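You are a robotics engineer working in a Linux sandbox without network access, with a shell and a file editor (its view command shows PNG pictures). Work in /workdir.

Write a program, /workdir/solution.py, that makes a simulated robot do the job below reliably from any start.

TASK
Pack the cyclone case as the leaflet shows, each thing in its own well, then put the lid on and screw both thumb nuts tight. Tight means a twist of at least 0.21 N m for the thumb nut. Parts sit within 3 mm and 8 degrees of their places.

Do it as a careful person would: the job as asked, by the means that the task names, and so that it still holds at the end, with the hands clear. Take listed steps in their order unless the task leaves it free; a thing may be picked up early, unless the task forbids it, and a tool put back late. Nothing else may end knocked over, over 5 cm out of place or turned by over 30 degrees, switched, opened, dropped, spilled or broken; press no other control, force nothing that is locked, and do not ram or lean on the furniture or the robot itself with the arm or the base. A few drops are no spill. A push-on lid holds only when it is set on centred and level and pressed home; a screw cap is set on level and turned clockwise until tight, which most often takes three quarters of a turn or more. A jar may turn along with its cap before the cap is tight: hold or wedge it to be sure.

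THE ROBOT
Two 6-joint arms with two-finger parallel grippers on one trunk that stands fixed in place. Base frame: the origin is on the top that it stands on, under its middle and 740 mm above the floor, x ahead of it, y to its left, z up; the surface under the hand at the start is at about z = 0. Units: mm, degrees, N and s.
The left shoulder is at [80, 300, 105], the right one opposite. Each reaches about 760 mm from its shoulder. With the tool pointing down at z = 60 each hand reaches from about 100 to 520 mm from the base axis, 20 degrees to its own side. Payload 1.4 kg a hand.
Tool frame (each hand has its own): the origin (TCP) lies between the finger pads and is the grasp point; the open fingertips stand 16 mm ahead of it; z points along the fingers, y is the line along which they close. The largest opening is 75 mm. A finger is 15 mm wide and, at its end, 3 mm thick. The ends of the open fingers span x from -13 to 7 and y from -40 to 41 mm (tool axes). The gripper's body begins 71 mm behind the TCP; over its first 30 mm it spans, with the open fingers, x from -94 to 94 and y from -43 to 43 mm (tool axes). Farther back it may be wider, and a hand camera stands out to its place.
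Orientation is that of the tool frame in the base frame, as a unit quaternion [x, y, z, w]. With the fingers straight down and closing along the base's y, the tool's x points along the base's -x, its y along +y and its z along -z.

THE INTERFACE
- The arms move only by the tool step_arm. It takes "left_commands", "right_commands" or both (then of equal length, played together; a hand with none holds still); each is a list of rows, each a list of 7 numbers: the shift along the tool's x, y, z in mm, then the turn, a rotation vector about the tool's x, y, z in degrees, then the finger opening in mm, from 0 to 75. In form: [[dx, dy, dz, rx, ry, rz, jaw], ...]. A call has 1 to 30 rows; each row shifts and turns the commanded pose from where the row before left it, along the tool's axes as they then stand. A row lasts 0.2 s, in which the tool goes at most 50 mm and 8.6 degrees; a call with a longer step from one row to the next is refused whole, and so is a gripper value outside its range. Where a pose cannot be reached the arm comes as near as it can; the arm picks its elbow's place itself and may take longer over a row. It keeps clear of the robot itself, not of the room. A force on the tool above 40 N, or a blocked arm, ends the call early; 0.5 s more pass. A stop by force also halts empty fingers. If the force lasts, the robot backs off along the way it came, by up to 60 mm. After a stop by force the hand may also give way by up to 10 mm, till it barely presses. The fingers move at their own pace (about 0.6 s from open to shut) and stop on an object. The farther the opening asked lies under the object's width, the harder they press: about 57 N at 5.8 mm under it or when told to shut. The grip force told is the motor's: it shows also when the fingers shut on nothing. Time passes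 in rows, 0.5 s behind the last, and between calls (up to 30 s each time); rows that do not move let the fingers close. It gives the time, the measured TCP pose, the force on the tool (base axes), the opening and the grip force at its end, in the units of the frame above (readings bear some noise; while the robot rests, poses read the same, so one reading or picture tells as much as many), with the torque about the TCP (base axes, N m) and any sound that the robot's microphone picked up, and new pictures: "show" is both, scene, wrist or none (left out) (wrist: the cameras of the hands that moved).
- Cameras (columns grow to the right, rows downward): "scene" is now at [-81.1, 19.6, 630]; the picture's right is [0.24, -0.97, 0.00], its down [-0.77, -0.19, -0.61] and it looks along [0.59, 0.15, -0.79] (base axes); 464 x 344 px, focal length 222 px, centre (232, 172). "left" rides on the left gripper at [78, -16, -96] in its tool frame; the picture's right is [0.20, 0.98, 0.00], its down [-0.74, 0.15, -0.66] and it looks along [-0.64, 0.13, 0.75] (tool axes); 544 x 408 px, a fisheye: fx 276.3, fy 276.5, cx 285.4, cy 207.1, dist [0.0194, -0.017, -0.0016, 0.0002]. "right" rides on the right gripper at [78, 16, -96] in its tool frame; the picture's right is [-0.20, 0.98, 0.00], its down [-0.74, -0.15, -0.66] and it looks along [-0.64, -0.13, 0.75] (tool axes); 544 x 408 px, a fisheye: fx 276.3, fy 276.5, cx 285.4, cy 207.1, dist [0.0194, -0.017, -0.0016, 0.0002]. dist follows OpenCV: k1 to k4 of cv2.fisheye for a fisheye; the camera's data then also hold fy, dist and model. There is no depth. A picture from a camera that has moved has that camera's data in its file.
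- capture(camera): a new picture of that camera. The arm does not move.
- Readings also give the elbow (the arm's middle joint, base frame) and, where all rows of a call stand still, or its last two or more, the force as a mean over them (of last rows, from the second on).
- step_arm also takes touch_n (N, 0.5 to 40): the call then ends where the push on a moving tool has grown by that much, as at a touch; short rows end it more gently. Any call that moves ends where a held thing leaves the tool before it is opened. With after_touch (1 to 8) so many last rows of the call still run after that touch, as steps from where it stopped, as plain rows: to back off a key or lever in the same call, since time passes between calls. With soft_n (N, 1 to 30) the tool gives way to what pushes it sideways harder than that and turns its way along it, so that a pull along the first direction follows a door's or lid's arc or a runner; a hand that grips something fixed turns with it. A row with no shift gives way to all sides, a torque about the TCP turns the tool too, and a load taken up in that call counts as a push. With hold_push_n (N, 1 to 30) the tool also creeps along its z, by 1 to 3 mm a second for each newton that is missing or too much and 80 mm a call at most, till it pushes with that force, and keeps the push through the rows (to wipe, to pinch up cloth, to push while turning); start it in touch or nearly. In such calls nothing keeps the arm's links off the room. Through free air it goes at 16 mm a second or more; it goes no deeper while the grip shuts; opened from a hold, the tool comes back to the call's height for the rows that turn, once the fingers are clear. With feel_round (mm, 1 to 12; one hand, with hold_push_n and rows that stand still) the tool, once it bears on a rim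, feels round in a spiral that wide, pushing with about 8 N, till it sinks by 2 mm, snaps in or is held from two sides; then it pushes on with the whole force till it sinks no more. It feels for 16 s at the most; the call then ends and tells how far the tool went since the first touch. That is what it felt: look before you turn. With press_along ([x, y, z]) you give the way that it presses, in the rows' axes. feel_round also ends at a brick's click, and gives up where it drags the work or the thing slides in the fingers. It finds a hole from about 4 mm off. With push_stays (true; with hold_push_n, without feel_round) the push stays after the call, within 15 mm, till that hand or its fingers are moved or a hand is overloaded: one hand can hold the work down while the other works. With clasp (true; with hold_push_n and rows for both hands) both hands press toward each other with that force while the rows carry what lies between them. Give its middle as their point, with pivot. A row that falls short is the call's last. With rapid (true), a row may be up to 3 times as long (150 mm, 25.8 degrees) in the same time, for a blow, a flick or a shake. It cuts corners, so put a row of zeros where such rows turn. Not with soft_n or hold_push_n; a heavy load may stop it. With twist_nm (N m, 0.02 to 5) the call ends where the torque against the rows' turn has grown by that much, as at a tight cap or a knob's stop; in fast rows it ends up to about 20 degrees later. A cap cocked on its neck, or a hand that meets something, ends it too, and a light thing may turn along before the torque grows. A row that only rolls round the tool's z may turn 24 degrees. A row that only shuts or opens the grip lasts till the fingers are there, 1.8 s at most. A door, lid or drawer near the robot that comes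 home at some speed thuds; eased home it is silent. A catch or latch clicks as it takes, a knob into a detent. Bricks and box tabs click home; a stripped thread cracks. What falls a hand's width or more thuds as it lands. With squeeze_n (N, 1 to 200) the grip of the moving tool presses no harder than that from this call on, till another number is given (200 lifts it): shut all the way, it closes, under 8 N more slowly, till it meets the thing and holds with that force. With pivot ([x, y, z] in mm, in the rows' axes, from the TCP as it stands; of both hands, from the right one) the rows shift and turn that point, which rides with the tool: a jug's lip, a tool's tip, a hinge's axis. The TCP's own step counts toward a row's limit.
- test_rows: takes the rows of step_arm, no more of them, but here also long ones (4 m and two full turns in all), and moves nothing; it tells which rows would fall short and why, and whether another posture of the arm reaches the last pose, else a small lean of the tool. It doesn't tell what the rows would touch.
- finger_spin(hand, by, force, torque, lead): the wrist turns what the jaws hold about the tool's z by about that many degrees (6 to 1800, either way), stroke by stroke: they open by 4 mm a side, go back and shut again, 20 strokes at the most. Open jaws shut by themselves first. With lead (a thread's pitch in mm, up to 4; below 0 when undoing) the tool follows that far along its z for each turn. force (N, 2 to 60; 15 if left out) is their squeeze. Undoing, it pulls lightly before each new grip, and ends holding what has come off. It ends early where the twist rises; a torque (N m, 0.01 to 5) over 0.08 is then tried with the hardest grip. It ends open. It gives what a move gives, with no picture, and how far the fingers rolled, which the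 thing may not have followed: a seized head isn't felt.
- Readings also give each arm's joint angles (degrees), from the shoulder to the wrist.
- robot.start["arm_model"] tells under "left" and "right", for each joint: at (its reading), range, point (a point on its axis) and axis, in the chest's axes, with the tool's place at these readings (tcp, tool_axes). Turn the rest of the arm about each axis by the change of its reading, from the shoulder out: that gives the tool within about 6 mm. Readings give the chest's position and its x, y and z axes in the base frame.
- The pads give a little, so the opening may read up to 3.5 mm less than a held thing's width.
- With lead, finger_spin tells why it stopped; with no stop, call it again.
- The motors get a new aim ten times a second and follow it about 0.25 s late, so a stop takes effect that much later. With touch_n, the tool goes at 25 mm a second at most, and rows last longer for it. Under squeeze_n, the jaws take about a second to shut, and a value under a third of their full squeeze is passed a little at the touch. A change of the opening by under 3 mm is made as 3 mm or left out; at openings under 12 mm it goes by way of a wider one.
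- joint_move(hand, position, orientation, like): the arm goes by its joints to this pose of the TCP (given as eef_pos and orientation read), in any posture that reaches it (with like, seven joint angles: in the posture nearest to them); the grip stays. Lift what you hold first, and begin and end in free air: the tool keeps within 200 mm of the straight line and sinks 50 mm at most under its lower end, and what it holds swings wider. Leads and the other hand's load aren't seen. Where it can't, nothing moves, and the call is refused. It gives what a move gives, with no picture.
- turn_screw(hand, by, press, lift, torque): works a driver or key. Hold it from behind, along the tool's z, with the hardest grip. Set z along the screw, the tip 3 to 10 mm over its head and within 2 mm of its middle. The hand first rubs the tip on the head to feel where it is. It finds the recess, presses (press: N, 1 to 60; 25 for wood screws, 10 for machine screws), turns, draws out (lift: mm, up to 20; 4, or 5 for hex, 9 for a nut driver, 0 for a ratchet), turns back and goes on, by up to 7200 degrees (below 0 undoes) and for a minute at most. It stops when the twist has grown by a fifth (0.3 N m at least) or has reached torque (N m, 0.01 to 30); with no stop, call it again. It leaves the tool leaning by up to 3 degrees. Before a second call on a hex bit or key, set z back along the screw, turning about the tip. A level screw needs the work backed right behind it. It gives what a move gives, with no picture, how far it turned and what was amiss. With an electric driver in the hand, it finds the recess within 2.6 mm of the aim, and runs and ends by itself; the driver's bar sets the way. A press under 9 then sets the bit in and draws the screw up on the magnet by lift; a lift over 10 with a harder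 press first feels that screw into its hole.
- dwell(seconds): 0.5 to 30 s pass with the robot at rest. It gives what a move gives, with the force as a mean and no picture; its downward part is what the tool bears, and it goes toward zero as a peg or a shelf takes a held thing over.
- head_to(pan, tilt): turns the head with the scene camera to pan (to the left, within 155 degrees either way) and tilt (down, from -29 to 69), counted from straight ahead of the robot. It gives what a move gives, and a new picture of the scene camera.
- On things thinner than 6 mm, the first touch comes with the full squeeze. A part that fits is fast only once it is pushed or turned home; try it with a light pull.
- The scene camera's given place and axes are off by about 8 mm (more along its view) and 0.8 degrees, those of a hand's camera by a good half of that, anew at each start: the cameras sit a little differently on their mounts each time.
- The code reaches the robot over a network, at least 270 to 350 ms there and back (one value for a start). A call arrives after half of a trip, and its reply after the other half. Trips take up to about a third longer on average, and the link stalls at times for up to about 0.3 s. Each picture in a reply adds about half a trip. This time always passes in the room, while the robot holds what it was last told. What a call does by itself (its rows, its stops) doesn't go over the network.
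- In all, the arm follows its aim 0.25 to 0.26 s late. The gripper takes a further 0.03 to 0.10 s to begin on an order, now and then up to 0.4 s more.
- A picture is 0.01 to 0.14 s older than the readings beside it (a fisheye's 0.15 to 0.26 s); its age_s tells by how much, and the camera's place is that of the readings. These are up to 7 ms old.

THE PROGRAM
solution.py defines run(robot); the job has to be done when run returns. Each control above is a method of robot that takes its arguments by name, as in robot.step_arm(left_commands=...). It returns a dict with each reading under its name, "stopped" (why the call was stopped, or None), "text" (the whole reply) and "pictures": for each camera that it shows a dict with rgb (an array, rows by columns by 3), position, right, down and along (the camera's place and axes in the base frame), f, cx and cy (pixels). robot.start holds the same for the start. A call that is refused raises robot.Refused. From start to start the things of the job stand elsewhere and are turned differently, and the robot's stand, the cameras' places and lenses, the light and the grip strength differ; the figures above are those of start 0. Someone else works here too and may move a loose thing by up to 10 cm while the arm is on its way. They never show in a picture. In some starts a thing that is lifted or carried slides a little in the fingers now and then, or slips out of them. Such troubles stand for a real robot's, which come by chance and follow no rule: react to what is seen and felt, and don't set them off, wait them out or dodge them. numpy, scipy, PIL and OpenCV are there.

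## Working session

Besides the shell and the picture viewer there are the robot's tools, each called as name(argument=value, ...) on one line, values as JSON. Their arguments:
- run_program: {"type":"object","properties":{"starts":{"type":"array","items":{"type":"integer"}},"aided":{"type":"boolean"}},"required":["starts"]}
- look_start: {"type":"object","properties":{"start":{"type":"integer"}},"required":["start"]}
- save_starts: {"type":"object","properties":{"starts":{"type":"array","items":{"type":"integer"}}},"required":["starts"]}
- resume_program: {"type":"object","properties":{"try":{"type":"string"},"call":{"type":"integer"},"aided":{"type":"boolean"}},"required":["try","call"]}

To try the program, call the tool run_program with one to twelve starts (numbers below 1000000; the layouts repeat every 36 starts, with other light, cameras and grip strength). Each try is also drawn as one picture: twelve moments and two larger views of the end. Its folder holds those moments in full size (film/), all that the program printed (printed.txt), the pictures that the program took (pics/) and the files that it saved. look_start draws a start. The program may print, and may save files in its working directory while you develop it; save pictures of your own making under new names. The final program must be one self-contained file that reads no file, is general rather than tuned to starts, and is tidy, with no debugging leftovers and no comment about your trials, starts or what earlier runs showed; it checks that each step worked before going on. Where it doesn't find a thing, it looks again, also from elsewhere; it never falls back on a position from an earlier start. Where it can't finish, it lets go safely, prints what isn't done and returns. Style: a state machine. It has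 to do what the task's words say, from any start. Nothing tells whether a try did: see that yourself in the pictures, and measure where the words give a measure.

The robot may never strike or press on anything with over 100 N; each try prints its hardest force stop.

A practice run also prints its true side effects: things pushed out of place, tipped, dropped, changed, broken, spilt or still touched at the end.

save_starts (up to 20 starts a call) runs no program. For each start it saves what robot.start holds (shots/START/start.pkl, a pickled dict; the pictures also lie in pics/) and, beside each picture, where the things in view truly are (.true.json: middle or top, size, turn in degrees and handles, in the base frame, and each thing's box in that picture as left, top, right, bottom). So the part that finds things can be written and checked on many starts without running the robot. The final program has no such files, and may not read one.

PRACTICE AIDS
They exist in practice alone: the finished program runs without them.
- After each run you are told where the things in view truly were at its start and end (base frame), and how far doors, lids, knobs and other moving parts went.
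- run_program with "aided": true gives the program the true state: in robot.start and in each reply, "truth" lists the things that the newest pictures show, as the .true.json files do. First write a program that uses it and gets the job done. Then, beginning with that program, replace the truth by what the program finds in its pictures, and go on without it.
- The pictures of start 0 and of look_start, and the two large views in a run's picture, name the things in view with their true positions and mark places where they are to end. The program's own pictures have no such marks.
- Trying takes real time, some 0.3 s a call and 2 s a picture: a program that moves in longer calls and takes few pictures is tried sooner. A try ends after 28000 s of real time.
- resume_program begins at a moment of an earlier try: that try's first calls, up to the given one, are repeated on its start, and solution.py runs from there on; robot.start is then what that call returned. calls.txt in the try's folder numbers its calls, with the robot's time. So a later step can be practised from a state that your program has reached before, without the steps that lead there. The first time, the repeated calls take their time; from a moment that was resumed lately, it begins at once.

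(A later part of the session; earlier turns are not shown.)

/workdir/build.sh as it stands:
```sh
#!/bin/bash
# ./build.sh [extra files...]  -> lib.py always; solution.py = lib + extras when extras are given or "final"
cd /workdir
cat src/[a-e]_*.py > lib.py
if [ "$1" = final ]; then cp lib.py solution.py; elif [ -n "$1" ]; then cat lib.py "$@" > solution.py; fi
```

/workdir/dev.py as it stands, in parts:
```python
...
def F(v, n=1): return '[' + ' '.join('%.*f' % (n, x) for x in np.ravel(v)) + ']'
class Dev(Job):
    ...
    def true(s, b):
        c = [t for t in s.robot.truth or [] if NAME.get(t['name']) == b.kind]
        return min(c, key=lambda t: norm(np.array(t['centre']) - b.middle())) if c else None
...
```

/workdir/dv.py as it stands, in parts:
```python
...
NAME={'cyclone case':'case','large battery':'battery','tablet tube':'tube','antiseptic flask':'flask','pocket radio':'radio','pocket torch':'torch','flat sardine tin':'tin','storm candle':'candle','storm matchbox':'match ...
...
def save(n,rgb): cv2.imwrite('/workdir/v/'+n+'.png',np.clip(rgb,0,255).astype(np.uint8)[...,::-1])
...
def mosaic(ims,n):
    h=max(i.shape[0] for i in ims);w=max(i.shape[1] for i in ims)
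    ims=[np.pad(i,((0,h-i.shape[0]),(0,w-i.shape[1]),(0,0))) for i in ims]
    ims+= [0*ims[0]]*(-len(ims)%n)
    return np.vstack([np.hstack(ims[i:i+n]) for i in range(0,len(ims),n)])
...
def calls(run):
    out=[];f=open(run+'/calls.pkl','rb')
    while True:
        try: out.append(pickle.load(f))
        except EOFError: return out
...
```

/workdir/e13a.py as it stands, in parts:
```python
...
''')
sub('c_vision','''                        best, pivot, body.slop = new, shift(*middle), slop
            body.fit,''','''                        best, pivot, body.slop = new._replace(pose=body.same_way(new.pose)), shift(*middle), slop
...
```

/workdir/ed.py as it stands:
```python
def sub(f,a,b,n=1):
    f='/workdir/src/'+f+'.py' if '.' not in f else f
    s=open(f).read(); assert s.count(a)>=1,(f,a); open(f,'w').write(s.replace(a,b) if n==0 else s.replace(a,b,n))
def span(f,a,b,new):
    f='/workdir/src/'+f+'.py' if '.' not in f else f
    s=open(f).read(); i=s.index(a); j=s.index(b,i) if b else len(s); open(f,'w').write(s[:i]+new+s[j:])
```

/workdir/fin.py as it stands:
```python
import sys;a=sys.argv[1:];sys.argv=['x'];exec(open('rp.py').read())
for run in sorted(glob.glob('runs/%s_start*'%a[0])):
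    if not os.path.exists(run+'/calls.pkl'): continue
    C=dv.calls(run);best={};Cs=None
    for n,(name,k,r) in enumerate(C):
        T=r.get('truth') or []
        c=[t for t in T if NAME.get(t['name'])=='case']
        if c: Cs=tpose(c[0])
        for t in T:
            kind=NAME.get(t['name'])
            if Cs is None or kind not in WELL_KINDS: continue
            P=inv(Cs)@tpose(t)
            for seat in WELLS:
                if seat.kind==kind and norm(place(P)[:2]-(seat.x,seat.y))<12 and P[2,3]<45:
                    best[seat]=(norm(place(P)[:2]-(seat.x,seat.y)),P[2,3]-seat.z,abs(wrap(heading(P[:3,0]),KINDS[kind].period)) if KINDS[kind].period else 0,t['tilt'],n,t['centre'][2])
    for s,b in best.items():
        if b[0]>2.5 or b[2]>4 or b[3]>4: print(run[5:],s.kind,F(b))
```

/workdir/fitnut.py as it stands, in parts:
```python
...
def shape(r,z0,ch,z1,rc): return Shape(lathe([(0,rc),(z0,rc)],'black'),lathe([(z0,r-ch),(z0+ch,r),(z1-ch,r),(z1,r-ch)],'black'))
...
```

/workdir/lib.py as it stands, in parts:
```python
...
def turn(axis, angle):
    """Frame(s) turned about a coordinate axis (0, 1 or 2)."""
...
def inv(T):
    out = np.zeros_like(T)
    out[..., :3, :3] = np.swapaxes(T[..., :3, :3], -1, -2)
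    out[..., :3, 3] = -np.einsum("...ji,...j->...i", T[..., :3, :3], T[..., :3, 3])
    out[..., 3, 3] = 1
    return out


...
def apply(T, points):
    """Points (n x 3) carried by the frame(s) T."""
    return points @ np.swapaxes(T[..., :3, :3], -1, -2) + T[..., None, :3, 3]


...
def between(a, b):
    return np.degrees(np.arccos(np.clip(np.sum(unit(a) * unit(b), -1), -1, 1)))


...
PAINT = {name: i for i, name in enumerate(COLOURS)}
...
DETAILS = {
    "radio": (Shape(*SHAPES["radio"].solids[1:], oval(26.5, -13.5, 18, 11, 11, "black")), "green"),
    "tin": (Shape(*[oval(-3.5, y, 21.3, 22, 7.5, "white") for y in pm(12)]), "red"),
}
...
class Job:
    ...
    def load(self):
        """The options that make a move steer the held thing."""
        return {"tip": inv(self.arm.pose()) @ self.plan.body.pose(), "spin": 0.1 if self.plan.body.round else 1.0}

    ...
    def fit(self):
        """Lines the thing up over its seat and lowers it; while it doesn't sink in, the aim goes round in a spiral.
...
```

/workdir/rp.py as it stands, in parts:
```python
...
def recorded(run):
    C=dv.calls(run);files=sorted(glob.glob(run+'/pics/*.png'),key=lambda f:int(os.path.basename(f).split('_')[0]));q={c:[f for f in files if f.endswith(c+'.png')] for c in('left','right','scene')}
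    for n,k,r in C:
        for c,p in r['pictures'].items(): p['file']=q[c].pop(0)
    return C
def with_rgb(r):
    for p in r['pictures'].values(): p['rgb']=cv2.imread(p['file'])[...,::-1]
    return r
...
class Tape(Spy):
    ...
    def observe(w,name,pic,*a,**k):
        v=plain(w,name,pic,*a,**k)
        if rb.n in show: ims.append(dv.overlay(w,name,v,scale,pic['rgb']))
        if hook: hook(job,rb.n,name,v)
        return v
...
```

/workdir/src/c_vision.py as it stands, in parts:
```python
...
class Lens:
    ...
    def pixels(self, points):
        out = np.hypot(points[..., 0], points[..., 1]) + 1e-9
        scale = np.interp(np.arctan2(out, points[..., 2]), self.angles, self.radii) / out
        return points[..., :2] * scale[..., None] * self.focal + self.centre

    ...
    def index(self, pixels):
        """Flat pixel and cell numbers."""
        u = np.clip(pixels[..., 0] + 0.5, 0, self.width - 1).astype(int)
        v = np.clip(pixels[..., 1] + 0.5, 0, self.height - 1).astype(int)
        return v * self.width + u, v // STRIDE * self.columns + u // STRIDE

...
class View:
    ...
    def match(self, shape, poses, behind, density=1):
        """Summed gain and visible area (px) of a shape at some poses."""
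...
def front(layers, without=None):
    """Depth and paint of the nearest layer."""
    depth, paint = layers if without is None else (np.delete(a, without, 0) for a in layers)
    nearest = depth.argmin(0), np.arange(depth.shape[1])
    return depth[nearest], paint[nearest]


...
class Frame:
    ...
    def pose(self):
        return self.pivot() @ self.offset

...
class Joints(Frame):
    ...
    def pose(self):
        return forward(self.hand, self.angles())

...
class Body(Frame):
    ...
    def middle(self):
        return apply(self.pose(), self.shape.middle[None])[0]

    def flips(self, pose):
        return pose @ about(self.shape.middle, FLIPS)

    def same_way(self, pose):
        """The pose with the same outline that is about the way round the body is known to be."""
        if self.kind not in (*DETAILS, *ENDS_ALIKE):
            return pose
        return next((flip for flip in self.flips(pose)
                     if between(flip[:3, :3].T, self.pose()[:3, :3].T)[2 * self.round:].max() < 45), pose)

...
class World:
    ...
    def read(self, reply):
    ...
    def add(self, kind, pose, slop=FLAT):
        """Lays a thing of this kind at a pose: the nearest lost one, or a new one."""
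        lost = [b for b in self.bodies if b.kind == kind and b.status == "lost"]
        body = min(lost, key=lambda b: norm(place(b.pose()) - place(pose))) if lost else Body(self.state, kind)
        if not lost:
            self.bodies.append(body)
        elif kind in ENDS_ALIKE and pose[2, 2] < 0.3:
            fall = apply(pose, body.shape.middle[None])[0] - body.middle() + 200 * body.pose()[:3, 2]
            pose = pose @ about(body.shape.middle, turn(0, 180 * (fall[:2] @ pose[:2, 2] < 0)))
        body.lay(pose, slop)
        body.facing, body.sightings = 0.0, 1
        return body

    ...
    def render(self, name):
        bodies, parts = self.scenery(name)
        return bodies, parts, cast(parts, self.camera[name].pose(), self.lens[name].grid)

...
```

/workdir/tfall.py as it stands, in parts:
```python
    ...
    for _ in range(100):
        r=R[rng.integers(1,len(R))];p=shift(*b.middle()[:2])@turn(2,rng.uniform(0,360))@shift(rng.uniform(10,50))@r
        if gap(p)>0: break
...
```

```bash
cd /workdir; awk '{n=substr($1,2)+0} n>=217 && n<=380' runs/037_start147/log.txt | grep  "choose > app\|SETBACK\|grip >\|release >" | cut -c1-150 | head -50; echo
```

```text
[218 474] grip > lift 23.6 cpu 0
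[219 476] SETBACK lift Setback('stopped in row 4 (left hand): the held thing left the tool; the commanded pose is now the measured one')
[224 485] choose > approach tin right cost 7 lean 15 open 46 at [505 -456 30] -> (56.0, -25) cpu 1
[235 514] grip > lift 23.6 cpu 0
[259 557] release > choose  cpu 1
[259 557] choose > approach tin left cost 97 lean 15 open 74 at [411 120 12] -> table[150 -100 12] cpu 2
[262 572] choose > approach tin left cost 103 lean 0 open 75 at [411 121 12] -> table[90 -100 12] cpu 2
[269 588] grip > lift 59.6 cpu 0
[278 603] release > choose  cpu 1
[278 603] choose > approach tin right cost 71 lean 30 open 74 at [121 -99 12] -> table[94 -115 51] cpu 2
[284 626] choose > approach tin left cost 63 lean 45 open 74 at [121 -99 12] -> table[105 -74 51] cpu 2
[290 647] choose > approach tin left cost 66 lean 45 open 74 at [121 -99 12] -> table[105 -74 51] cpu 2
[292 651] choose > approach tin right cost 72 lean 30 open 74 at [121 -99 12] -> table[94 -115 51] cpu 2
[295 667] choose > approach tin left cost 64 lean 45 open 74 at [121 -99 12] -> table[105 -74 51] cpu 2
[303 693] grip > lift 59.6 cpu 0
[312 712] release > choose  cpu 1
[312 712] choose > approach tin right cost 27 lean 55 open 46 at [120 -102 51] -> (-56.0, -25) cpu 1
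[318 729] choose > approach tin left cost 52 lean 60 open 70 at [120 -102 51] -> table[120 -100 0] cpu 3
[324 749] choose > approach tin right cost 27 lean 55 open 46 at [120 -102 51] -> (-56.0, -25) cpu 2
[327 763] choose > approach tin left cost 52 lean 60 open 70 at [120 -101 51] -> table[120 -100 0] cpu 3
[335 788] grip > lift 24.0 cpu 0
[344 804] release > choose  cpu 1
[344 804] choose > approach tin right cost 13 lean 15 open 46 at [89 -111 30] -> (-56.0, -25) cpu 2
[353 830] grip > lift 23.6 cpu 0
[373 866] release > choose  cpu 0
[373 866] choose > approach candle right cost 5 lean 0 open 52 at [223 58 28] -> (-107, -71) cpu 5
```

```bash
cd /workdir; cat > tflip.py <<'E'
"""python tflip.py RUN kind: from each 'choose/approach' checkpoint, the next pictures; prints the way round before and after"""
import sys
a=sys.argv[1:];sys.argv=['x'];exec(open('rp.py').read())
for run in sorted(glob.glob('runs/'+a[0])):
  if not os.path.exists(run+'/calls.pkl'): continue
  C=recorded(run);done=0
  for ck in sorted(glob.glob(run+'/ck_*approach*'),key=os.path.getmtime):
    n=int(os.path.basename(ck)[3:7])
    if n<done: continue
    job=load(ck,None);w=job.world;b=job.plan.body
    if b.kind not in DETAILS or not b.strayed: continue
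    o='%s %d %s %s z%s y%s'%(run[5:],n,b.kind,F(b.middle(),0),F(b.pose()[:3,2]),F(b.pose()[:3,1]));P=b.pose();pics=0
    for m in range(n+1,n+7):
        name,k,r=C[m];w.read(r)
        if name=='step_arm' and 'squeeze_n' in k: break
        for c,p in with_rgb(r)['pictures'].items():
            w.observe(c,p);del p['rgb'];d=between(P[:3,:3].T,b.pose()[:3,:3].T);P=b.pose();done=m
            o+=' | %d %s'%(m,'FLIP '+F(d,0) if d.max()>45 else '=')
    print(o,flush=True)
E
python tflip.py '037_start*' 2>&1 | cut -c1-200 | head -50
```

```text
037_start147 259 tin [411 120 12] z[-0.8 -0.6 -0.0] y[-0.0 -0.0 1.0] | 262 = | 264 =
037_start147 278 tin [121 -99 12] z[1.0 -0.0 0.0] y[-0.0 0.0 1.0] | 281 FLIP [180 0 180] | 283 =
037_start147 284 tin [121 -99 12] z[-1.0 0.0 -0.0] y[0.0 0.0 -1.0] | 287 = | 289 =
037_start147 290 tin [121 -99 12] z[-1.0 0.0 0.0] y[0.0 0.0 1.0] | 292 = | 295 =
037_start147 295 tin [121 -99 12] z[-1.0 -0.0 0.0] y[-0.0 0.0 -1.0] | 298 = | 300 =
037_start147 312 tin [120 -102 51] z[0.5 -0.9 -0.0] y[-0.9 -0.5 0.0] | 315 = | 317 =
037_start147 318 tin [120 -102 51] z[-0.5 0.9 -0.0] y[0.9 0.5 0.0] | 321 = | 323 =
037_start147 324 tin [120 -102 51] z[0.5 -0.9 -0.0] y[-0.9 -0.5 0.0] | 327 = | 330 =
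037_start147 344 tin [89 -111 30] z[-0.0 0.0 1.0] y[-0.4 0.9 -0.0] | 348 = | 350 =
037_start74 237 radio [111 -3 32] z[0.0 0.0 1.0] y[0.9 0.4 -0.0] | 240 = | 242 =
037_start78 229 radio [141 79 14] z[0.7 0.7 0.0] y[0.0 0.0 -1.0] | 231 = | 233 = | 235 =
037_start78 241 radio [142 78 14] z[0.7 0.7 0.0] y[-0.0 0.0 -1.0] | 243 = | 245 =
037_start78 277 radio [137 4 14] z[0.9 -0.5 0.0] y[0.0 0.0 -1.0] | 279 = | 281 =
037_start78 293 radio [143 36 48] z[0.5 -0.9 -0.0] y[-0.9 -0.5 -0.0] | 296 = | 298 =
037_start78 310 radio [143 51 32] z[-0.0 -0.0 1.0] y[1.0 0.0 0.0] | 313 = | 315 =
```

```bash
cd /workdir; cat > tflip2.py <<'E'
import sys
a=sys.argv[1:];sys.argv=['x'];exec(open('rp.py').read())
ims=[]
for run,n,ms in (('037_start147',259,[262]),('037_start147',278,[281]),('037_start147',312,[315]),('037_start147',344,[348,350]),('037_start78',293,[296]),('037_start78',310,[313,315])):
    run='runs/'+run;C=recorded(run);job=load(glob.glob(run+'/ck_%04d_approach*'%n)[0],None);w=job.world;b=job.plan.body
    for m in range(n+1,ms[-1]+1):
        name,k,r=C[m];w.read(r)
        for c,p in with_rgb(r)['pictures'].items():
            v=w.observe(c,p)
            if m in ms:
                bodies,parts,layers=w.render(c);depth,paint=front(layers);own=layers[0].argmin(0)==bodies.index(b)
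                g,ar=v.match(DETAILS[b.kind][0],b.flips(b.pose()),(depth,np.where(own,PAINT[DETAILS[b.kind][1]],paint)),3)
                print(run,m,F(g,0),F(ar,0),b.fit.fair,F(b.pose()[:3,2]),job.true(b) if 0 else [t['tilt'] for t in r['truth'] if NAME.get(t['name'])==b.kind])
                im=p['rgb'].copy();px=v.lens.pixels(apply(inv(v.camera)@b.pose(),np.array([b.shape.middle,b.shape.middle+25*Z]))).astype(int)
                im=np.ascontiguousarray(im);cv2.arrowedLine(im,tuple(map(int,px[0])),tuple(map(int,px[1])),(0,255,255),1)
                u,vv=np.clip(px[0],(110,100),(434,308));im=cv2.resize(im[vv-100:vv+100,u-110:u+110],None,fx=2,fy=2);cv2.putText(im,str(m),(5,20),0,0.7,(255,255,0),2);ims.append(im)
dv.save('o',dv.mosaic(ims,4))
E
python tflip2.py 2>&1 | cut -c1-200 | head -50; grep -n "def save" -A3 dv.py
```

```text
runs/037_start147 262 [1090 -2499 -2503 1104] [576 625 626 577] True [-0.8 -0.6 0.0] [90, 0]
runs/037_start147 281 [2218 -3231 -3357 2051] [857 875 875 856] True [-1.0 -0.0 0.0] [90, 0]
runs/037_start147 315 [-0 -0 -0 -0] [0 0 0 0] True [0.5 -0.9 -0.0] [90, 0]
runs/037_start147 348 [22 17 20 23] [8 11 10 8] True [-0.0 0.0 1.0] [180, 0]
runs/037_start147 350 [-36 -42 -35 -50] [23 37 32 25] True [-0.0 0.0 1.0] [180, 0]
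runs/037_start78 296 [-10 -18 -6 -24] [3 5 2 7] True [0.5 -0.9 0.0] [90]
runs/037_start78 313 [-1265 -2 -41 -1167] [322 1 19 292] True [-0.0 -0.0 1.0] [180]
runs/037_start78 315 [-2266 0 -23 -2128] [568 0 11 532] True [-0.0 -0.0 1.0] [180]
9:def save(n,rgb): cv2.imwrite('/workdir/v/'+n+'.png',np.clip(rgb,0,255).astype(np.uint8)[...,::-1])
10-def gam(im,g=0.7): return (255*(np.clip(im,0,255)/255.)**g).astype(np.uint8)
11-def overlay(w,name,view,s=2,pic=None):
12-    im=cv2.resize(gam(view.rgb if pic is None else pic),None,fx=s,fy=s,interpolation=cv2.INTER_CUBIC)
```

View /workdir/v/o.png

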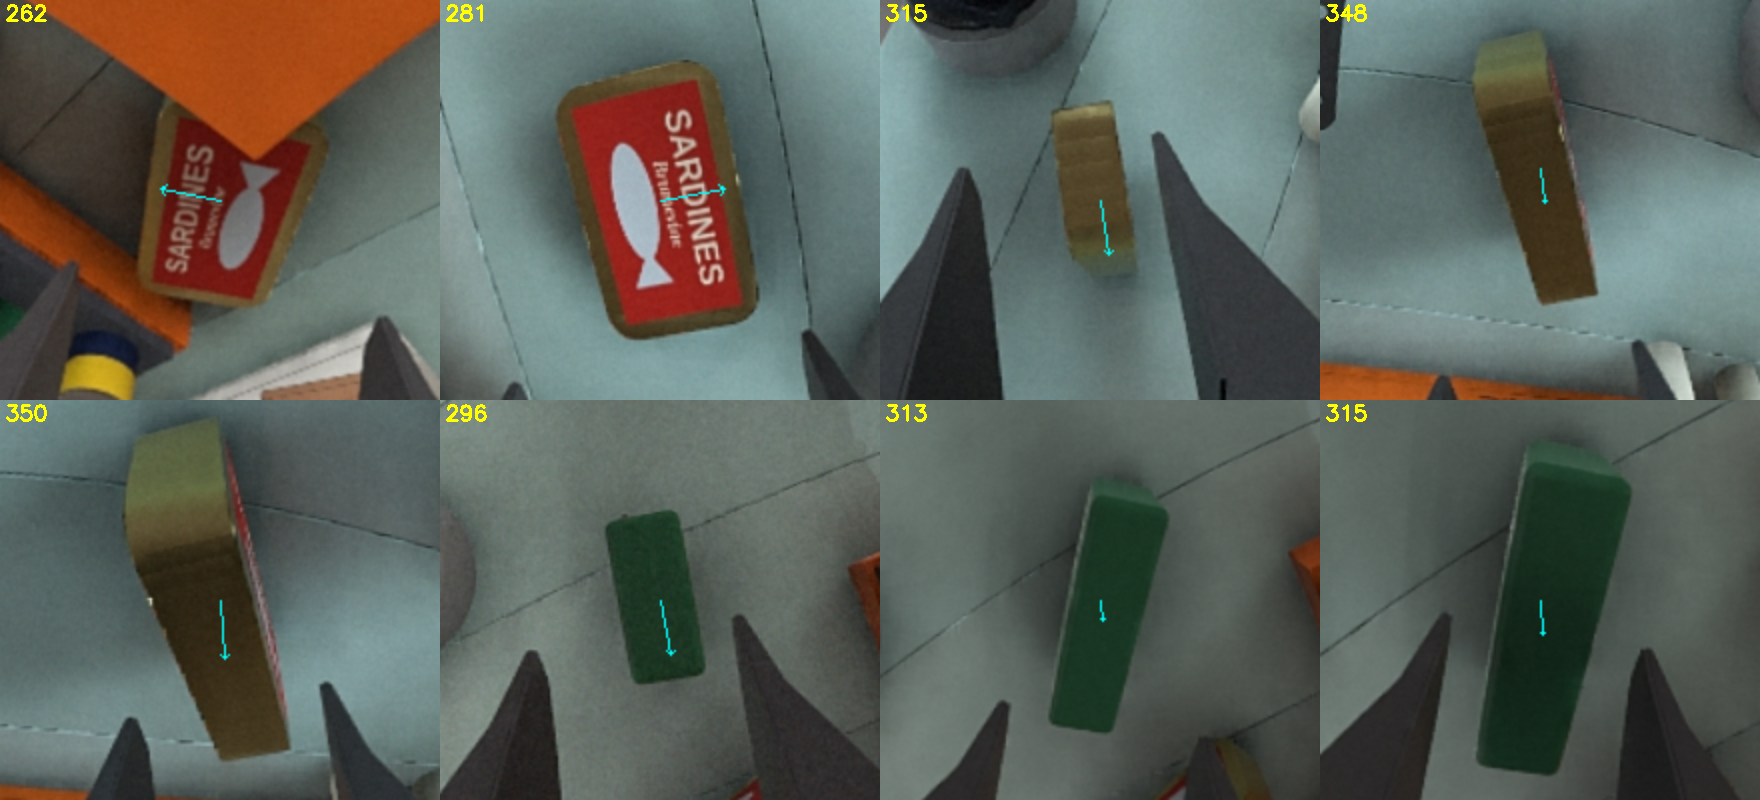

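```bash
cd /workdir; cat > e13b.py <<'E'
from ed import *
sub('c_vision','''turn(0, 180 * (fall[:2] @ pose[:2, 2] < 0)))
''','''turn(0, 180 * (fall[:2] @ pose[:2, 2] < 0)))
        elif body.strayed:
            pose = body.same_way(pose)
''')
E
PYTHONPATH=. python e13b.py; ./build.sh
sed 's/r=R\[rng.integers(1,len(R))\];/r=R[0]@about(b.shape.middle,turn(0,180));/' tfall.py > tfall_ud.py; timeout 500 python tfall_ud.py 0 6 tin,radio 2>&1 | cut -c1-200
```

```text
0 58 8s radio at [150.  74.  32.] gap 30 up [ 0.  0. -1.]: radL60/105_ radL0/44_ radL70/18
1 25 11s radio at [243. 171.  32.] gap 30 up [ 0.  0. -1.]: radL45/68_ radR33/23* radL10/6
2 5 17s tin at [562. 164.  30.] gap 7 up [ 0.  0. -1.]: canL40/19* tinL45/91_ tinL28/23* tinL0/5
3 5 12s tin at [522. 138.  30.] gap 5 up [ 0.  0. -1.]: tinL45/105_ tinR60/42* tinL0/5
4 33 11s radio at [162.  54.  32.] gap 30 up [ 0.  0. -1.]: tinL0/14* radR60/69_ radL70/20
5 31 11s radio at [141.  39.  32.] gap 9 up [ 0.  0. -1.]: radL45/84_ radR60/43* radL0/5
```

```bash
cd /workdir; cat x10.py; cat > x12.py <<'E'
STOP_AT=lambda j: j.robot.n>1000 or sum(j.setbacks.values())>30 or len(j.packed)>=10
_n=int(os.getcwd().split('start')[-1].split('_')[0]) if 'start' in os.getcwd() else 0
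DROP.update({} if _n in (78,147) else {'tin':1,'radio':1})
E
./build.sh spy.py dev.py x12.py; python -c "import ast;ast.parse(open('solution.py').read())"
```

```text
STOP_AT=lambda j: j.robot.n>1100 or sum(j.setbacks.values())>22
_n=int(os.getcwd().split('start')[-1])%36
DROP.update({11:{'radio':1,'candle':2},13:{'battery':2,'matchbox':1},15:{'tin':1,'tube':2},17:{'bandage':2,'nut':2},19:{'flask':2,'matchbox':2}}.get(_n,{}))
```

run_program(starts=[78,147,3,7,10,21,28,44], aided=true)

```text
start 78: the program ran to its end; ended at 680 s after 298 calls; force stops 0; side effects: none; picture: runs/038_start78/film.png
truly, at the start (base frame, mm): cyclone case middle [403.0, 120.0, 51.0], turned -135.0 degrees; large battery middle [145.0, -11.0, 31.0], turned 167.0 degrees; large battery middle [223.0, 153.0, 31.0], turned -103.0 degrees; large battery middle [443.0, -40.0, 31.0], turned -141.0 degrees; large battery middle [160.0, -143.0, 31.0], turned -135.0 degrees; tablet tube middle [735.0, 188.0, 33.0], turned 124.0 degrees; antiseptic flask middle [753.0, 248.0, 33.0], turned -52.0 degrees; pocket radio middle [143.0, 74.0, 31.0], turned -40.0 degrees; pocket torch middle [202.0, 81.0, 15.0], turned -45.0 degrees; flat sardine tin middle [604.0, 236.0, 30.0], turned -130.0 degrees; flat sardine tin middle [229.0, -64.0, 30.0], turned -116.0 degrees; storm candle middle [591.0, 112.0, 29.0], turned 35.0 degrees; storm candle middle [351.0, 284.0, 29.0], turned -66.0 degrees; storm candle middle [425.0, 342.0, 29.0], turned -128.0 degrees; storm matchbox middle [518.0, 35.0, 27.0], turned 16.0 degrees; bandage roll middle [336.0, -62.0, 27.0], turned 44.0 degrees
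truly, at the end (base frame, mm): cyclone case middle [403.0, 120.0, 51.0], turned -135.0 degrees; large battery middle [470.0, 87.0, 43.0], turned 3.0 degrees; large battery middle [438.0, 56.0, 43.0], turned 14.0 degrees; large battery middle [532.0, 149.0, 43.0], turned -73.0 degrees; large battery middle [501.0, 117.0, 43.0], turned -114.0 degrees; tablet tube middle [409.0, 25.0, 45.0], turned -145.0 degrees; antiseptic flask middle [378.0, -7.0, 45.0], turned -95.0 degrees; pocket radio middle [459.0, 146.0, 43.0], turned -135.0 degrees; pocket torch middle [379.0, 65.0, 41.0], turned -135.0 degrees; flat sardine tin middle [425.0, 177.0, 42.0], turned -135.0 degrees; flat sardine tin middle [346.0, 98.0, 42.0], turned 45.0 degrees; storm candle middle [591.0, 112.0, 29.0], turned 35.0 degrees; storm candle middle [351.0, 284.0, 29.0], turned -66.0 degrees; storm candle middle [425.0, 342.0, 29.0], turned -128.0 degrees; storm matchbox middle [518.0, 35.0, 27.0], turned 16.0 degrees; bandage roll middle [336.0, -62.0, 27.0], turned 44.0 degrees
packed 10 tight dict_values([]) setbacks 0 calls 298

start 147: the program ran to its end; ended at 656 s after 295 calls; force stops 0; side effects: none; picture: runs/038_start147/film.png
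truly, at the start (base frame, mm): cyclone case middle [350.0, -80.0, 51.0], turned -90.0 degrees; large battery middle [399.0, -269.0, 31.0], turned 40.0 degrees; large battery middle [454.0, -367.0, 31.0], turned -36.0 degrees; large battery middle [325.0, -250.0, 31.0], turned -90.0 degrees; large battery middle [197.0, -161.0, 31.0], turned -100.0 degrees; tablet tube middle [410.0, 241.0, 33.0], turned 175.0 degrees; antiseptic flask middle [355.0, 93.0, 33.0], turned 6.0 degrees; pocket radio middle [232.0, -305.0, 31.0], turned 2.0 degrees; pocket torch middle [235.0, -259.0, 15.0], turned 0.0 degrees; flat sardine tin middle [443.0, 139.0, 30.0], turned -52.0 degrees; flat sardine tin middle [501.0, -455.0, 30.0], turned -169.0 degrees; storm candle middle [210.0, -3.0, 29.0], turned -111.0 degrees; storm candle middle [284.0, 94.0, 29.0], turned -86.0 degrees; storm candle middle [217.0, 58.0, 29.0], turned -99.0 degrees; storm matchbox middle [325.0, -330.0, 27.0], turned -105.0 degrees; bandage roll middle [485.0, -250.0, 27.0], turned -178.0 degrees
truly, at the end (base frame, mm): cyclone case middle [350.0, -80.0, 51.0], turned -90.0 degrees; large battery middle [421.0, 31.0, 43.0], turned 21.0 degrees; large battery middle [421.0, -13.0, 43.0], turned -47.0 degrees; large battery middle [421.0, -57.0, 43.0], turned -59.0 degrees; large battery middle [420.0, -100.0, 43.0], turned 60.0 degrees; tablet tube middle [421.0, -143.0, 45.0], turned -144.0 degrees; antiseptic flask middle [422.0, -188.0, 45.0], turned -150.0 degrees; pocket radio middle [371.0, -23.0, 43.0], turned -90.0 degrees; pocket torch middle [371.0, -135.0, 41.0], turned -90.0 degrees; flat sardine tin middle [326.0, -24.0, 42.0], turned -90.0 degrees; flat sardine tin middle [325.0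, -136.0, 42.0], turned -90.0 degrees; storm candle middle [210.0, -3.0, 29.0], turned -111.0 degrees; storm candle middle [284.0, 94.0, 29.0], turned -86.0 degrees; storm candle middle [217.0, 58.0, 29.0], turned -99.0 degrees; storm matchbox middle [325.0, -330.0, 27.0], turned -105.0 degrees; bandage roll middle [485.0, -250.0, 27.0], turned -178.0 degrees
packed 10 tight dict_values([]) setbacks 0 calls 295

start 3: the program ran to its end; ended at 671 s after 305 calls; force stops 0; side effects: none; picture: runs/038_start3/film.png
truly, at the start (base frame, mm): cyclone case middle [350.0, -80.0, 51.0], turned -90.0 degrees; large battery middle [399.0, -269.0, 31.0], turned 40.0 degrees; large battery middle [454.0, -367.0, 31.0], turned -36.0 degrees; large battery middle [325.0, -250.0, 31.0], turned -90.0 degrees; large battery middle [197.0, -161.0, 31.0], turned -100.0 degrees; tablet tube middle [410.0, 241.0, 33.0], turned 175.0 degrees; antiseptic flask middle [355.0, 93.0, 33.0], turned 6.0 degrees; pocket radio middle [232.0, -305.0, 31.0], turned 2.0 degrees; pocket torch middle [235.0, -259.0, 15.0], turned 0.0 degrees; flat sardine tin middle [443.0, 139.0, 30.0], turned -52.0 degrees; flat sardine tin middle [501.0, -455.0, 30.0], turned -169.0 degrees; storm candle middle [210.0, -3.0, 29.0], turned -111.0 degrees; storm candle middle [284.0, 94.0, 29.0], turned -86.0 degrees; storm candle middle [217.0, 58.0, 29.0], turned -99.0 degrees; storm matchbox middle [325.0, -330.0, 27.0], turned -105.0 degrees; bandage roll middle [485.0, -250.0, 27.0], turned -178.0 degrees
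truly, at the end (base frame, mm): cyclone case middle [350.0, -80.0, 51.0], turned -90.0 degrees; large battery middle [421.0, 31.0, 43.0], turned 32.0 degrees; large battery middle [421.0, -13.0, 43.0], turned -18.0 degrees; large battery middle [421.0, -99.0, 43.0], turned -86.0 degrees; large battery middle [422.0, -57.0, 43.0], turned 165.0 degrees; tablet tube middle [420.0, -143.0, 45.0], turned 34.0 degrees; antiseptic flask middle [421.0, -188.0, 45.0], turned -120.0 degrees; pocket radio middle [371.0, -22.0, 43.0], turned -90.0 degrees; pocket torch middle [371.0, -136.0, 41.0], turned -90.0 degrees; flat sardine tin middle [325.0, -25.0, 42.0], turned -90.0 degrees; flat sardine tin middle [325.0, -136.0, 42.0], turned -90.0 degrees; storm candle middle [210.0, -3.0, 29.0], turned -111.0 degrees; storm candle middle [284.0, 94.0, 29.0], turned -86.0 degrees; storm candle middle [217.0, 58.0, 29.0], turned -99.0 degrees; storm matchbox middle [325.0, -330.0, 27.0], turned -105.0 degrees; bandage roll middle [485.0, -250.0, 27.0], turned -178.0 degrees
packed 10 tight dict_values([]) setbacks 3 calls 305

start 7: the program ran to its end; ended at 803 s after 357 calls; force stops 0; side effects: none; picture: runs/038_start7/film.png
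truly, at the start (base frame, mm): cyclone case middle [403.0, 120.0, 51.0], turned -135.0 degrees; large battery middle [221.0, 142.0, 31.0], turned 93.0 degrees; large battery middle [223.0, 4.0, 31.0], turned -135.0 degrees; large battery middle [265.0, 18.0, 31.0], turned -135.0 degrees; large battery middle [225.0, -210.0, 31.0], turned 166.0 degrees; tablet tube middle [648.0, 222.0, 33.0], turned -165.0 degrees; antiseptic flask middle [506.0, 244.0, 33.0], turned -45.0 degrees; pocket radio middle [126.0, 60.0, 31.0], turned -42.0 degrees; pocket torch middle [202.0, 81.0, 15.0], turned -45.0 degrees; flat sardine tin middle [728.0, 259.0, 30.0], turned 79.0 degrees; flat sardine tin middle [251.0, -91.0, 30.0], turned -148.0 degrees; storm candle middle [477.0, 272.0, 29.0], turned -135.0 degrees; storm candle middle [614.0, 159.0, 29.0], turned 115.0 degrees; storm candle middle [356.0, 295.0, 29.0], turned 18.0 degrees; storm matchbox middle [210.0, -48.0, 27.0], turned -147.0 degrees; bandage roll middle [336.0, -53.0, 27.0], turned 45.0 degrees
truly, at the end (base frame, mm): cyclone case middle [403.0, 120.0, 51.0], turned -135.0 degrees; large battery middle [501.0, 118.0, 43.0], turned 66.0 degrees; large battery middle [440.0, 56.0, 43.0], turned 51.0 degrees; large battery middle [470.0, 88.0, 43.0], turned -160.0 degrees; large battery middle [532.0, 149.0, 43.0], turned -7.0 degrees; tablet tube middle [409.0, 25.0, 45.0], turned -101.0 degrees; antiseptic flask middle [377.0, -6.0, 45.0], turned -80.0 degrees; pocket radio middle [460.0, 147.0, 43.0], turned -135.0 degrees; pocket torch middle [379.0, 66.0, 41.0], turned -135.0 degrees; flat sardine tin middle [426.0, 177.0, 42.0], turned 45.0 degrees; flat sardine tin middle [346.0, 98.0, 42.0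], turned 45.0 degrees; storm candle middle [477.0, 272.0, 29.0], turned -135.0 degrees; storm candle middle [614.0, 159.0, 29.0], turned 115.0 degrees; storm candle middle [356.0, 295.0, 29.0], turned 18.0 degrees; storm matchbox middle [210.0, -48.0, 27.0], turned -147.0 degrees; bandage roll middle [336.0, -53.0, 27.0], turned 45.0 degrees
packed 10 tight dict_values([]) setbacks 2 calls 357

start 10: the program ran to its end; ended at 1146 s after 455 calls; force stops 0; side effects: none; picture: runs/038_start10/film.png
truly, at the start (base frame, mm): cyclone case middle [403.0, 120.0, 51.0], turned -135.0 degrees; large battery middle [265.0, -136.0, 31.0], turned -128.0 degrees; large battery middle [184.0, -26.0, 31.0], turned -130.0 degrees; large battery middle [265.0, 18.0, 31.0], turned -135.0 degrees; large battery middle [382.0, -88.0, 31.0], turned 43.0 degrees; tablet tube middle [237.0, 178.0, 33.0], turned -32.0 degrees; antiseptic flask middle [708.0, 226.0, 33.0], turned 43.0 degrees; pocket radio middle [173.0, 53.0, 31.0], turned -45.0 degrees; pocket torch middle [202.0, 81.0, 15.0], turned -45.0 degrees; flat sardine tin middle [610.0, 245.0, 30.0], turned 120.0 degrees; flat sardine tin middle [265.0, -39.0, 30.0], turned -135.0 degrees; storm candle middle [507.0, 33.0, 29.0], turned -60.0 degrees; storm candle middle [678.0, 350.0, 29.0], turned -137.0 degrees; storm candle middle [349.0, 290.0, 29.0], turned -141.0 degrees; storm matchbox middle [244.0, -18.0, 27.0], turned -135.0 degrees; bandage roll middle [318.0, -77.0, 27.0], turned 52.0 degrees
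truly, at the end (base frame, mm): cyclone case middle [403.0, 120.0, 51.0], turned -135.0 degrees; large battery middle [470.0, 87.0, 43.0], turned -46.0 degrees; large battery middle [440.0, 56.0, 43.0], turned 90.0 degrees; large battery middle [501.0, 119.0, 43.0], turned -29.0 degrees; large battery middle [532.0, 148.0, 43.0], turned 62.0 degrees; tablet tube middle [408.0, 25.0, 45.0], turned -24.0 degrees; antiseptic flask middle [377.0, -5.0, 45.0], turned -18.0 degrees; pocket radio middle [459.0, 147.0, 43.0], turned -134.0 degrees; pocket torch middle [378.0, 67.0, 41.0], turned -135.0 degrees; flat sardine tin middle [345.0, 98.0, 42.0], turned -135.0 degrees; flat sardine tin middle [298.0, -77.0, 27.0], turned -140.0 degrees; storm candle middle [507.0, 33.0, 29.0], turned -60.0 degrees; storm candle middle [678.0, 350.0, 29.0], turned -137.0 degrees; storm candle middle [349.0, 290.0, 29.0], turned -141.0 degrees; storm matchbox middle [246.0, -17.0, 27.0], turned -137.0 degrees; bandage roll middle [346.0, -109.0, 28.0], turned 45.0 degrees
Not done: tin, candle, candle, candle, bandage, matchbox, lid, nut, nut
packed 9 tight dict_values([]) setbacks 2 calls 455

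start 21: the program ran to its end; ended at 700 s after 317 calls; force stops 0; side effects: none; picture: runs/038_start21/film.png
truly, at the start (base frame, mm): cyclone case middle [350.0, 220.0, 51.0], turned -90.0 degrees; large battery middle [200.0, 102.0, 31.0], turned 106.0 degrees; large battery middle [309.0, -40.0, 31.0], turned -96.0 degrees; large battery middle [369.0, 35.0, 31.0], turned -83.0 degrees; large battery middle [355.0, -208.0, 31.0], turned 13.0 degrees; tablet tube middle [484.0, 80.0, 33.0], turned 101.0 degrees; antiseptic flask middle [366.0, 415.0, 33.0], turned 7.0 degrees; pocket radio middle [204.0, -21.0, 31.0], turned 14.0 degrees; pocket torch middle [228.0, 43.0, 15.0], turned 2.0 degrees; flat sardine tin middle [457.0, 504.0, 30.0], turned 60.0 degrees; flat sardine tin middle [465.0, -78.0, 30.0], turned -154.0 degrees; storm candle middle [297.0, 413.0, 29.0], turned -97.0 degrees; storm candle middle [210.0, 403.0, 29.0], turned -90.0 degrees; storm candle middle [193.0, 314.0, 29.0], turned 117.0 degrees; storm matchbox middle [428.0, -198.0, 27.0], turned -17.0 degrees; bandage roll middle [425.0, 50.0, 27.0], turned 90.0 degrees
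truly, at the end (base frame, mm): cyclone case middle [350.0, 220.0, 51.0], turned -90.0 degrees; large battery middle [421.0, 244.0, 43.0], turned -153.0 degrees; large battery middle [421.0, 333.0, 43.0], turned -64.0 degrees; large battery middle [421.0, 288.0, 43.0], turned -19.0 degrees; large battery middle [421.0, 200.0, 43.0], turned -24.0 degrees; tablet tube middle [421.0, 156.0, 45.0], turned 20.0 degrees; antiseptic flask middle [420.0, 114.0, 45.0], turned -124.0 degrees; pocket radio middle [370.0, 279.0, 43.0], turned -90.0 degrees; pocket torch middle [370.0, 164.0, 41.0], turned -90.0 degrees; flat sardine tin middle [326.0, 275.0, 42.0], turned 90.0 degrees; flat sardine tin middle [326.0, 164.0, 42.0], turned -90.0 degrees; storm candle middle [297.0, 413.0, 29.0], turned -97.0 degrees; storm candle middle [210.0, 403.0, 29.0], turned -90.0 degrees; storm candle middle [193.0, 314.0, 29.0], turned 117.0 degrees; storm matchbox middle [428.0, -198.0, 27.0], turned -17.0 degrees; bandage roll middle [425.0, 50.0, 27.0], turned 90.0 degrees
packed 10 tight dict_values([]) setbacks 2 calls 317

start 28: the program ran to its end; ended at 1014 s after 410 calls; force stops 0; side effects: none; picture: runs/038_start28/film.png
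truly, at the start (base frame, mm): cyclone case middle [403.0, 120.0, 51.0], turned -135.0 degrees; large battery middle [279.0, -81.0, 31.0], turned 135.0 degrees; large battery middle [209.0, -203.0, 31.0], turned -130.0 degrees; large battery middle [265.0, 18.0, 31.0], turned -135.0 degrees; large battery middle [166.0, -99.0, 31.0], turned -64.0 degrees; tablet tube middle [352.0, 276.0, 33.0], turned 12.0 degrees; antiseptic flask middle [730.0, 184.0, 33.0], turned -104.0 degrees; pocket radio middle [148.0, 22.0, 31.0], turned -31.0 degrees; pocket torch middle [180.0, 92.0, 15.0], turned -43.0 degrees; flat sardine tin middle [649.0, 259.0, 30.0], turned -130.0 degrees; flat sardine tin middle [265.0, -39.0, 30.0], turned -135.0 degrees; storm candle middle [625.0, 151.0, 29.0], turned 102.0 degrees; storm candle middle [449.0, 301.0, 29.0], turned -135.0 degrees; storm candle middle [417.0, 334.0, 29.0], turned -138.0 degrees; storm matchbox middle [230.0, 31.0, 27.0], turned -139.0 degrees; bandage roll middle [336.0, -53.0, 27.0], turned 45.0 degrees
truly, at the end (base frame, mm): cyclone case middle [403.0, 120.0, 51.0], turned -135.0 degrees; large battery middle [533.0, 149.0, 43.0], turned -150.0 degrees; large battery middle [501.0, 118.0, 43.0], turned -41.0 degrees; large battery middle [470.0, 86.0, 43.0], turned -52.0 degrees; large battery middle [439.0, 57.0, 43.0], turned -52.0 degrees; tablet tube middle [409.0, 25.0, 45.0], turned 110.0 degrees; antiseptic flask middle [377.0, -5.0, 45.0], turned 93.0 degrees; pocket radio middle [459.0, 146.0, 43.0], turned -135.0 degrees; pocket torch middle [379.0, 65.0, 41.0], turned -135.0 degrees; flat sardine tin middle [649.0, 259.0, 30.0], turned -130.0 degrees; flat sardine tin middle [305.0, -73.0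, 27.0], turned -131.0 degrees; storm candle middle [625.0, 151.0, 29.0], turned 102.0 degrees; storm candle middle [449.0, 301.0, 29.0], turned -135.0 degrees; storm candle middle [417.0, 334.0, 29.0], turned -138.0 degrees; storm matchbox middle [230.0, 31.0, 27.0], turned -139.0 degrees; bandage roll middle [373.0, -79.0, 29.0], turned 48.0 degrees
Not done: tin, tin, candle, candle, candle, bandage, matchbox, lid, nut, nut
packed 8 tight dict_values([]) setbacks 3 calls 410

start 44: the program ran to its end; ended at 771 s after 350 calls; force stops 0; side effects: none; picture: runs/038_start44/film.png
truly, at the start (base frame, mm): cyclone case middle [403.0, 120.0, 51.0], turned -135.0 degrees; large battery middle [363.0, -86.0, 31.0], turned -47.0 degrees; large battery middle [203.0, -23.0, 31.0], turned -143.0 degrees; large battery middle [265.0, 18.0, 31.0], turned -135.0 degrees; large battery middle [181.0, -158.0, 31.0], turned -152.0 degrees; tablet tube middle [616.0, 154.0, 33.0], turned 3.0 degrees; antiseptic flask middle [579.0, 267.0, 33.0], turned -97.0 degrees; pocket radio middle [128.0, 57.0, 31.0], turned -72.0 degrees; pocket torch middle [231.0, 169.0, 15.0], turned 19.0 degrees; flat sardine tin middle [605.0, 216.0, 30.0], turned -135.0 degrees; flat sardine tin middle [265.0, -39.0, 30.0], turned -135.0 degrees; storm candle middle [726.0, 276.0, 29.0], turned 157.0 degrees; storm candle middle [353.0, 295.0, 29.0], turned 88.0 degrees; storm candle middle [516.0, 295.0, 29.0], turned 71.0 degrees; storm matchbox middle [233.0, -251.0, 27.0], turned -72.0 degrees; bandage roll middle [415.0, -60.0, 27.0], turned 27.0 degrees
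truly, at the end (base frame, mm): cyclone case middle [403.0, 120.0, 51.0], turned -135.0 degrees; large battery middle [501.0, 119.0, 43.0], turned 3.0 degrees; large battery middle [439.0, 57.0, 43.0], turned -131.0 degrees; large battery middle [533.0, 150.0, 43.0], turned -41.0 degrees; large battery middle [469.0, 87.0, 43.0], turned -88.0 degrees; tablet tube middle [409.0, 25.0, 45.0], turned -11.0 degrees; antiseptic flask middle [378.0, -5.0, 45.0], turned -51.0 degrees; pocket radio middle [459.0, 147.0, 43.0], turned -135.0 degrees; pocket torch middle [378.0, 66.0, 48.0], turned -135.0 degrees; flat sardine tin middle [425.0, 177.0, 42.0], turned -135.0 degrees; flat sardine tin middle [346.0, 99.0, 42.0], turned -135.0 degrees; storm candle middle [726.0, 276.0, 29.0], turned 157.0 degrees; storm candle middle [353.0, 295.0, 29.0], turned 88.0 degrees; storm candle middle [516.0, 295.0, 29.0], turned 71.0 degrees; storm matchbox middle [233.0, -251.0, 27.0], turned -72.0 degrees; bandage roll middle [415.0, -60.0, 27.0], turned 27.0 degrees
packed 10 tight dict_values([]) setbacks 2 calls 350
```

```bash
cd /workdir; python fin.py 038 | head; grep -n "torch" runs/038_start44/log.txt | cut -c1-170 | head -30
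```

```text
038_start3 torch [0.0 -1.0 0.0 90.0 305.0 41.0]
038_start44 torch [0.5 -1.0 0.0 8.0 350.0 48.0]
3:[10 30]    look  +tin[607 220 30] +torch[235 169 14] +tube[620 158 33]
166:[200 451] choose > approach torch left cost 7 lean 0 open 47 at [232 175 14] -> (56, 21) cpu 3
167:[202 459]    look torch loose fit 1.9 44/70 err [-0.2 0.3 -0.4] tilt 0/0
168:[204 462]    look torch loose fit 1.9 56/93 err [-0.3 0.3 -0.4] tilt 0/0
169:[206 467]    plunge approach torch [-0.1 0.8 0.2 0.7] -> [-0.1 2.6 -0.3 -0.3] F [-2 1 0]
173:[209 472]    look torch held fit 2.0 41/79 err [0.0 -0.2 0.8] tilt 0/0
175:[211 480]    look torch held fit 2.7 51/78 err [0.1 1.0 1.0] tilt 1/1
178:[213 483]    look torch held fit 3.2 65/82 err [-0.4 0.2 1.1] tilt 0/1
179:[217 492]    plunge fit torch [0.1 3.1 1.7 3.4] [-0.2 -0.1 -1.6 0.6] [0.1 -1.4 -0.6 -0.7] -> [0.1 -1.4 -0.3 -5.5] F [2 -1 5]
181:[219 494]    look torch held fit 3.2 45/77 err [0.5 0.1 0.7] tilt 1/1
182:[223 503]    plunge fit torch [0.1 1.5 1.1 0.2] [-0.1 0.8 1.0 0.8] [0.1 0.3 -0.4 1.5] -> [-0.0 -0.7 -0.5 -3.7] F [2 -3 5]
186:[227 508]    look torch loose fit 3.0 27/57 err [-0.0 0.9 -6.2] tilt 1/8
```

```bash
cd /workdir; for s in 10 28; do echo == $s; sed -n '/DROP tin/,$p' runs/038_start$s/log.txt | grep -v "plunge\|lower\|survey > survey\|look $" | cut -c1-170 | head -40; done
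```

```text
== 10
[310 702] DROP tin
[313 707] SETBACK lift Setback('dropped on purpose')
[313 707] lift > recover  cpu 0
[316 711]    look tin lost fit 3.0 72/101 err [-3.8 -25.3 104.3] tilt 54/56 -bandage
[316 711] recover > choose  cpu 1
[316 711] choose > survey  cpu 0
[399 977]    look  +tin[1049 383 51]
[401 984]    look  -tin
[403 990]    look  +bandage[394 576 18]
[405 996]    look  -bandage
[423 1052]    look  +bandage[392 -119 18]
[425 1059]    look  +tin[302 -71 27] -bandage
[453 1138] survey > finish  cpu 0
[455 1146] finish > None  cpu 0
== 28
[269 613] DROP tin
[272 618] SETBACK lift Setback('dropped on purpose')
[272 618] lift > recover  cpu 0
[275 621]    look tin lost fit 2.8 105/151 err [2.3 -30.0 100.8] tilt 53/57 -bandage
[275 621] recover > choose  cpu 1
[275 621] choose > survey  cpu 0
[280 638]    look  +bandage[380 -82 31]
[297 694]    look  +tin[288 -55 12]
[299 698]    look  -tin
[367 887]    look  -bandage
[372 901]    look  +bandage[378 -83 33]
[386 946]    look  +tin[1055 358 51]
[388 954]    look  -tin
[408 1009]    look  +bandage[478 847 18]
[408 1009] survey > finish  cpu 0
[410 1014] finish > None  cpu 0
```

```bash
cd /workdir; sed -n 176,190p runs/038_start44/log.txt | cut -c1-170; cat > /tmp/m.py <<'E'
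import sys;sys.argv=['x'];exec(open('rp.py').read())
ims=[]
for run,ns in (('038_start44',[222,227]),('038_start10',[316,425]),('038_start28',[275,280])):
    C=recorded('runs/'+run)
    for n in ns:
        while not C[n][2]['pictures']: n-=1
        im=dv.gam(list(with_rgb(C[n][2])['pictures'].values())[0]['rgb']).copy();cv2.putText(im,run[9:]+' '+str(n),(5,20),0,0.7,(255,255,0),2);ims.append(im)
        print(run,n,[(t['name'],t['centre'],t['tilt']) for t in C[n][2]['truth'] if t['tilt']>3])
dv.save('o',dv.mosaic(ims,3))
E
python /tmp/m.py | cut -c1-300
```

```text
[211 480] carry > fit  cpu 1
[212 482]    lower 49 foot [-0.3 0.2 49.1] tilt 0.2 F [6 -4 1]
[213 483]    look torch held fit 3.2 65/82 err [-0.4 0.2 1.1] tilt 0/1
[217 492]    plunge fit torch [0.1 3.1 1.7 3.4] [-0.2 -0.1 -1.6 0.6] [0.1 -1.4 -0.6 -0.7] -> [0.1 -1.4 -0.3 -5.5] F [2 -1 5]
[218 493]    lower 49 foot [-0.6 -3.3 45.9] tilt 0.8 F [-3 4 -4]
[219 494]    look torch held fit 3.2 45/77 err [0.5 0.1 0.7] tilt 1/1
[223 503]    plunge fit torch [0.1 1.5 1.1 0.2] [-0.1 0.8 1.0 0.8] [0.1 0.3 -0.4 1.5] -> [-0.0 -0.7 -0.5 -3.7] F [2 -3 5]
[223 503] fit > sink  cpu 1
[224 504]    lower 34 foot [0.7 -0.1 38.0] tilt 0.1 F [-1 1 3]
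[224 504] sink > release  cpu 0
[227 508]    look torch loose fit 3.0 27/57 err [-0.0 0.9 -6.2] tilt 1/8
[227 508] release > choose  cpu 1
[227 508] choose > approach radio right cost 66 lean 45 open 75 at [87 49 14] -> table[104 -128 48] cpu 2
[231 526]    look radio loose fit 3.7 51/64 err [3.0 -1.7 -0.4] tilt 90/90
[233 529]    look radio loose fit 3.3 60/71 err [2.9 -1.6 -0.3] tilt 90/90
038_start44 219 [('pocket radio', [87.0, 49.0, 14.0], 90)]
038_start44 227 [('pocket radio', [87.0, 49.0, 14.0], 90), ('pocket torch', [378.0, 66.0, 48.0], 8)]
038_start10 316 [('flat sardine tin', [298.0, -77.0, 27.0], 56), ('bandage roll', [346.0, -109.0, 28.0], 57)]
038_start10 425 [('flat sardine tin', [298.0, -77.0, 27.0], 56), ('bandage roll', [346.0, -109.0, 28.0], 57)]
038_start28 275 [('flat sardine tin', [305.0, -73.0, 27.0], 57), ('bandage roll', [373.0, -79.0, 29.0], 53)]
038_start28 280 [('flat sardine tin', [305.0, -73.0, 27.0], 57), ('bandage roll', [373.0, -79.0, 29.0], 53)]
```

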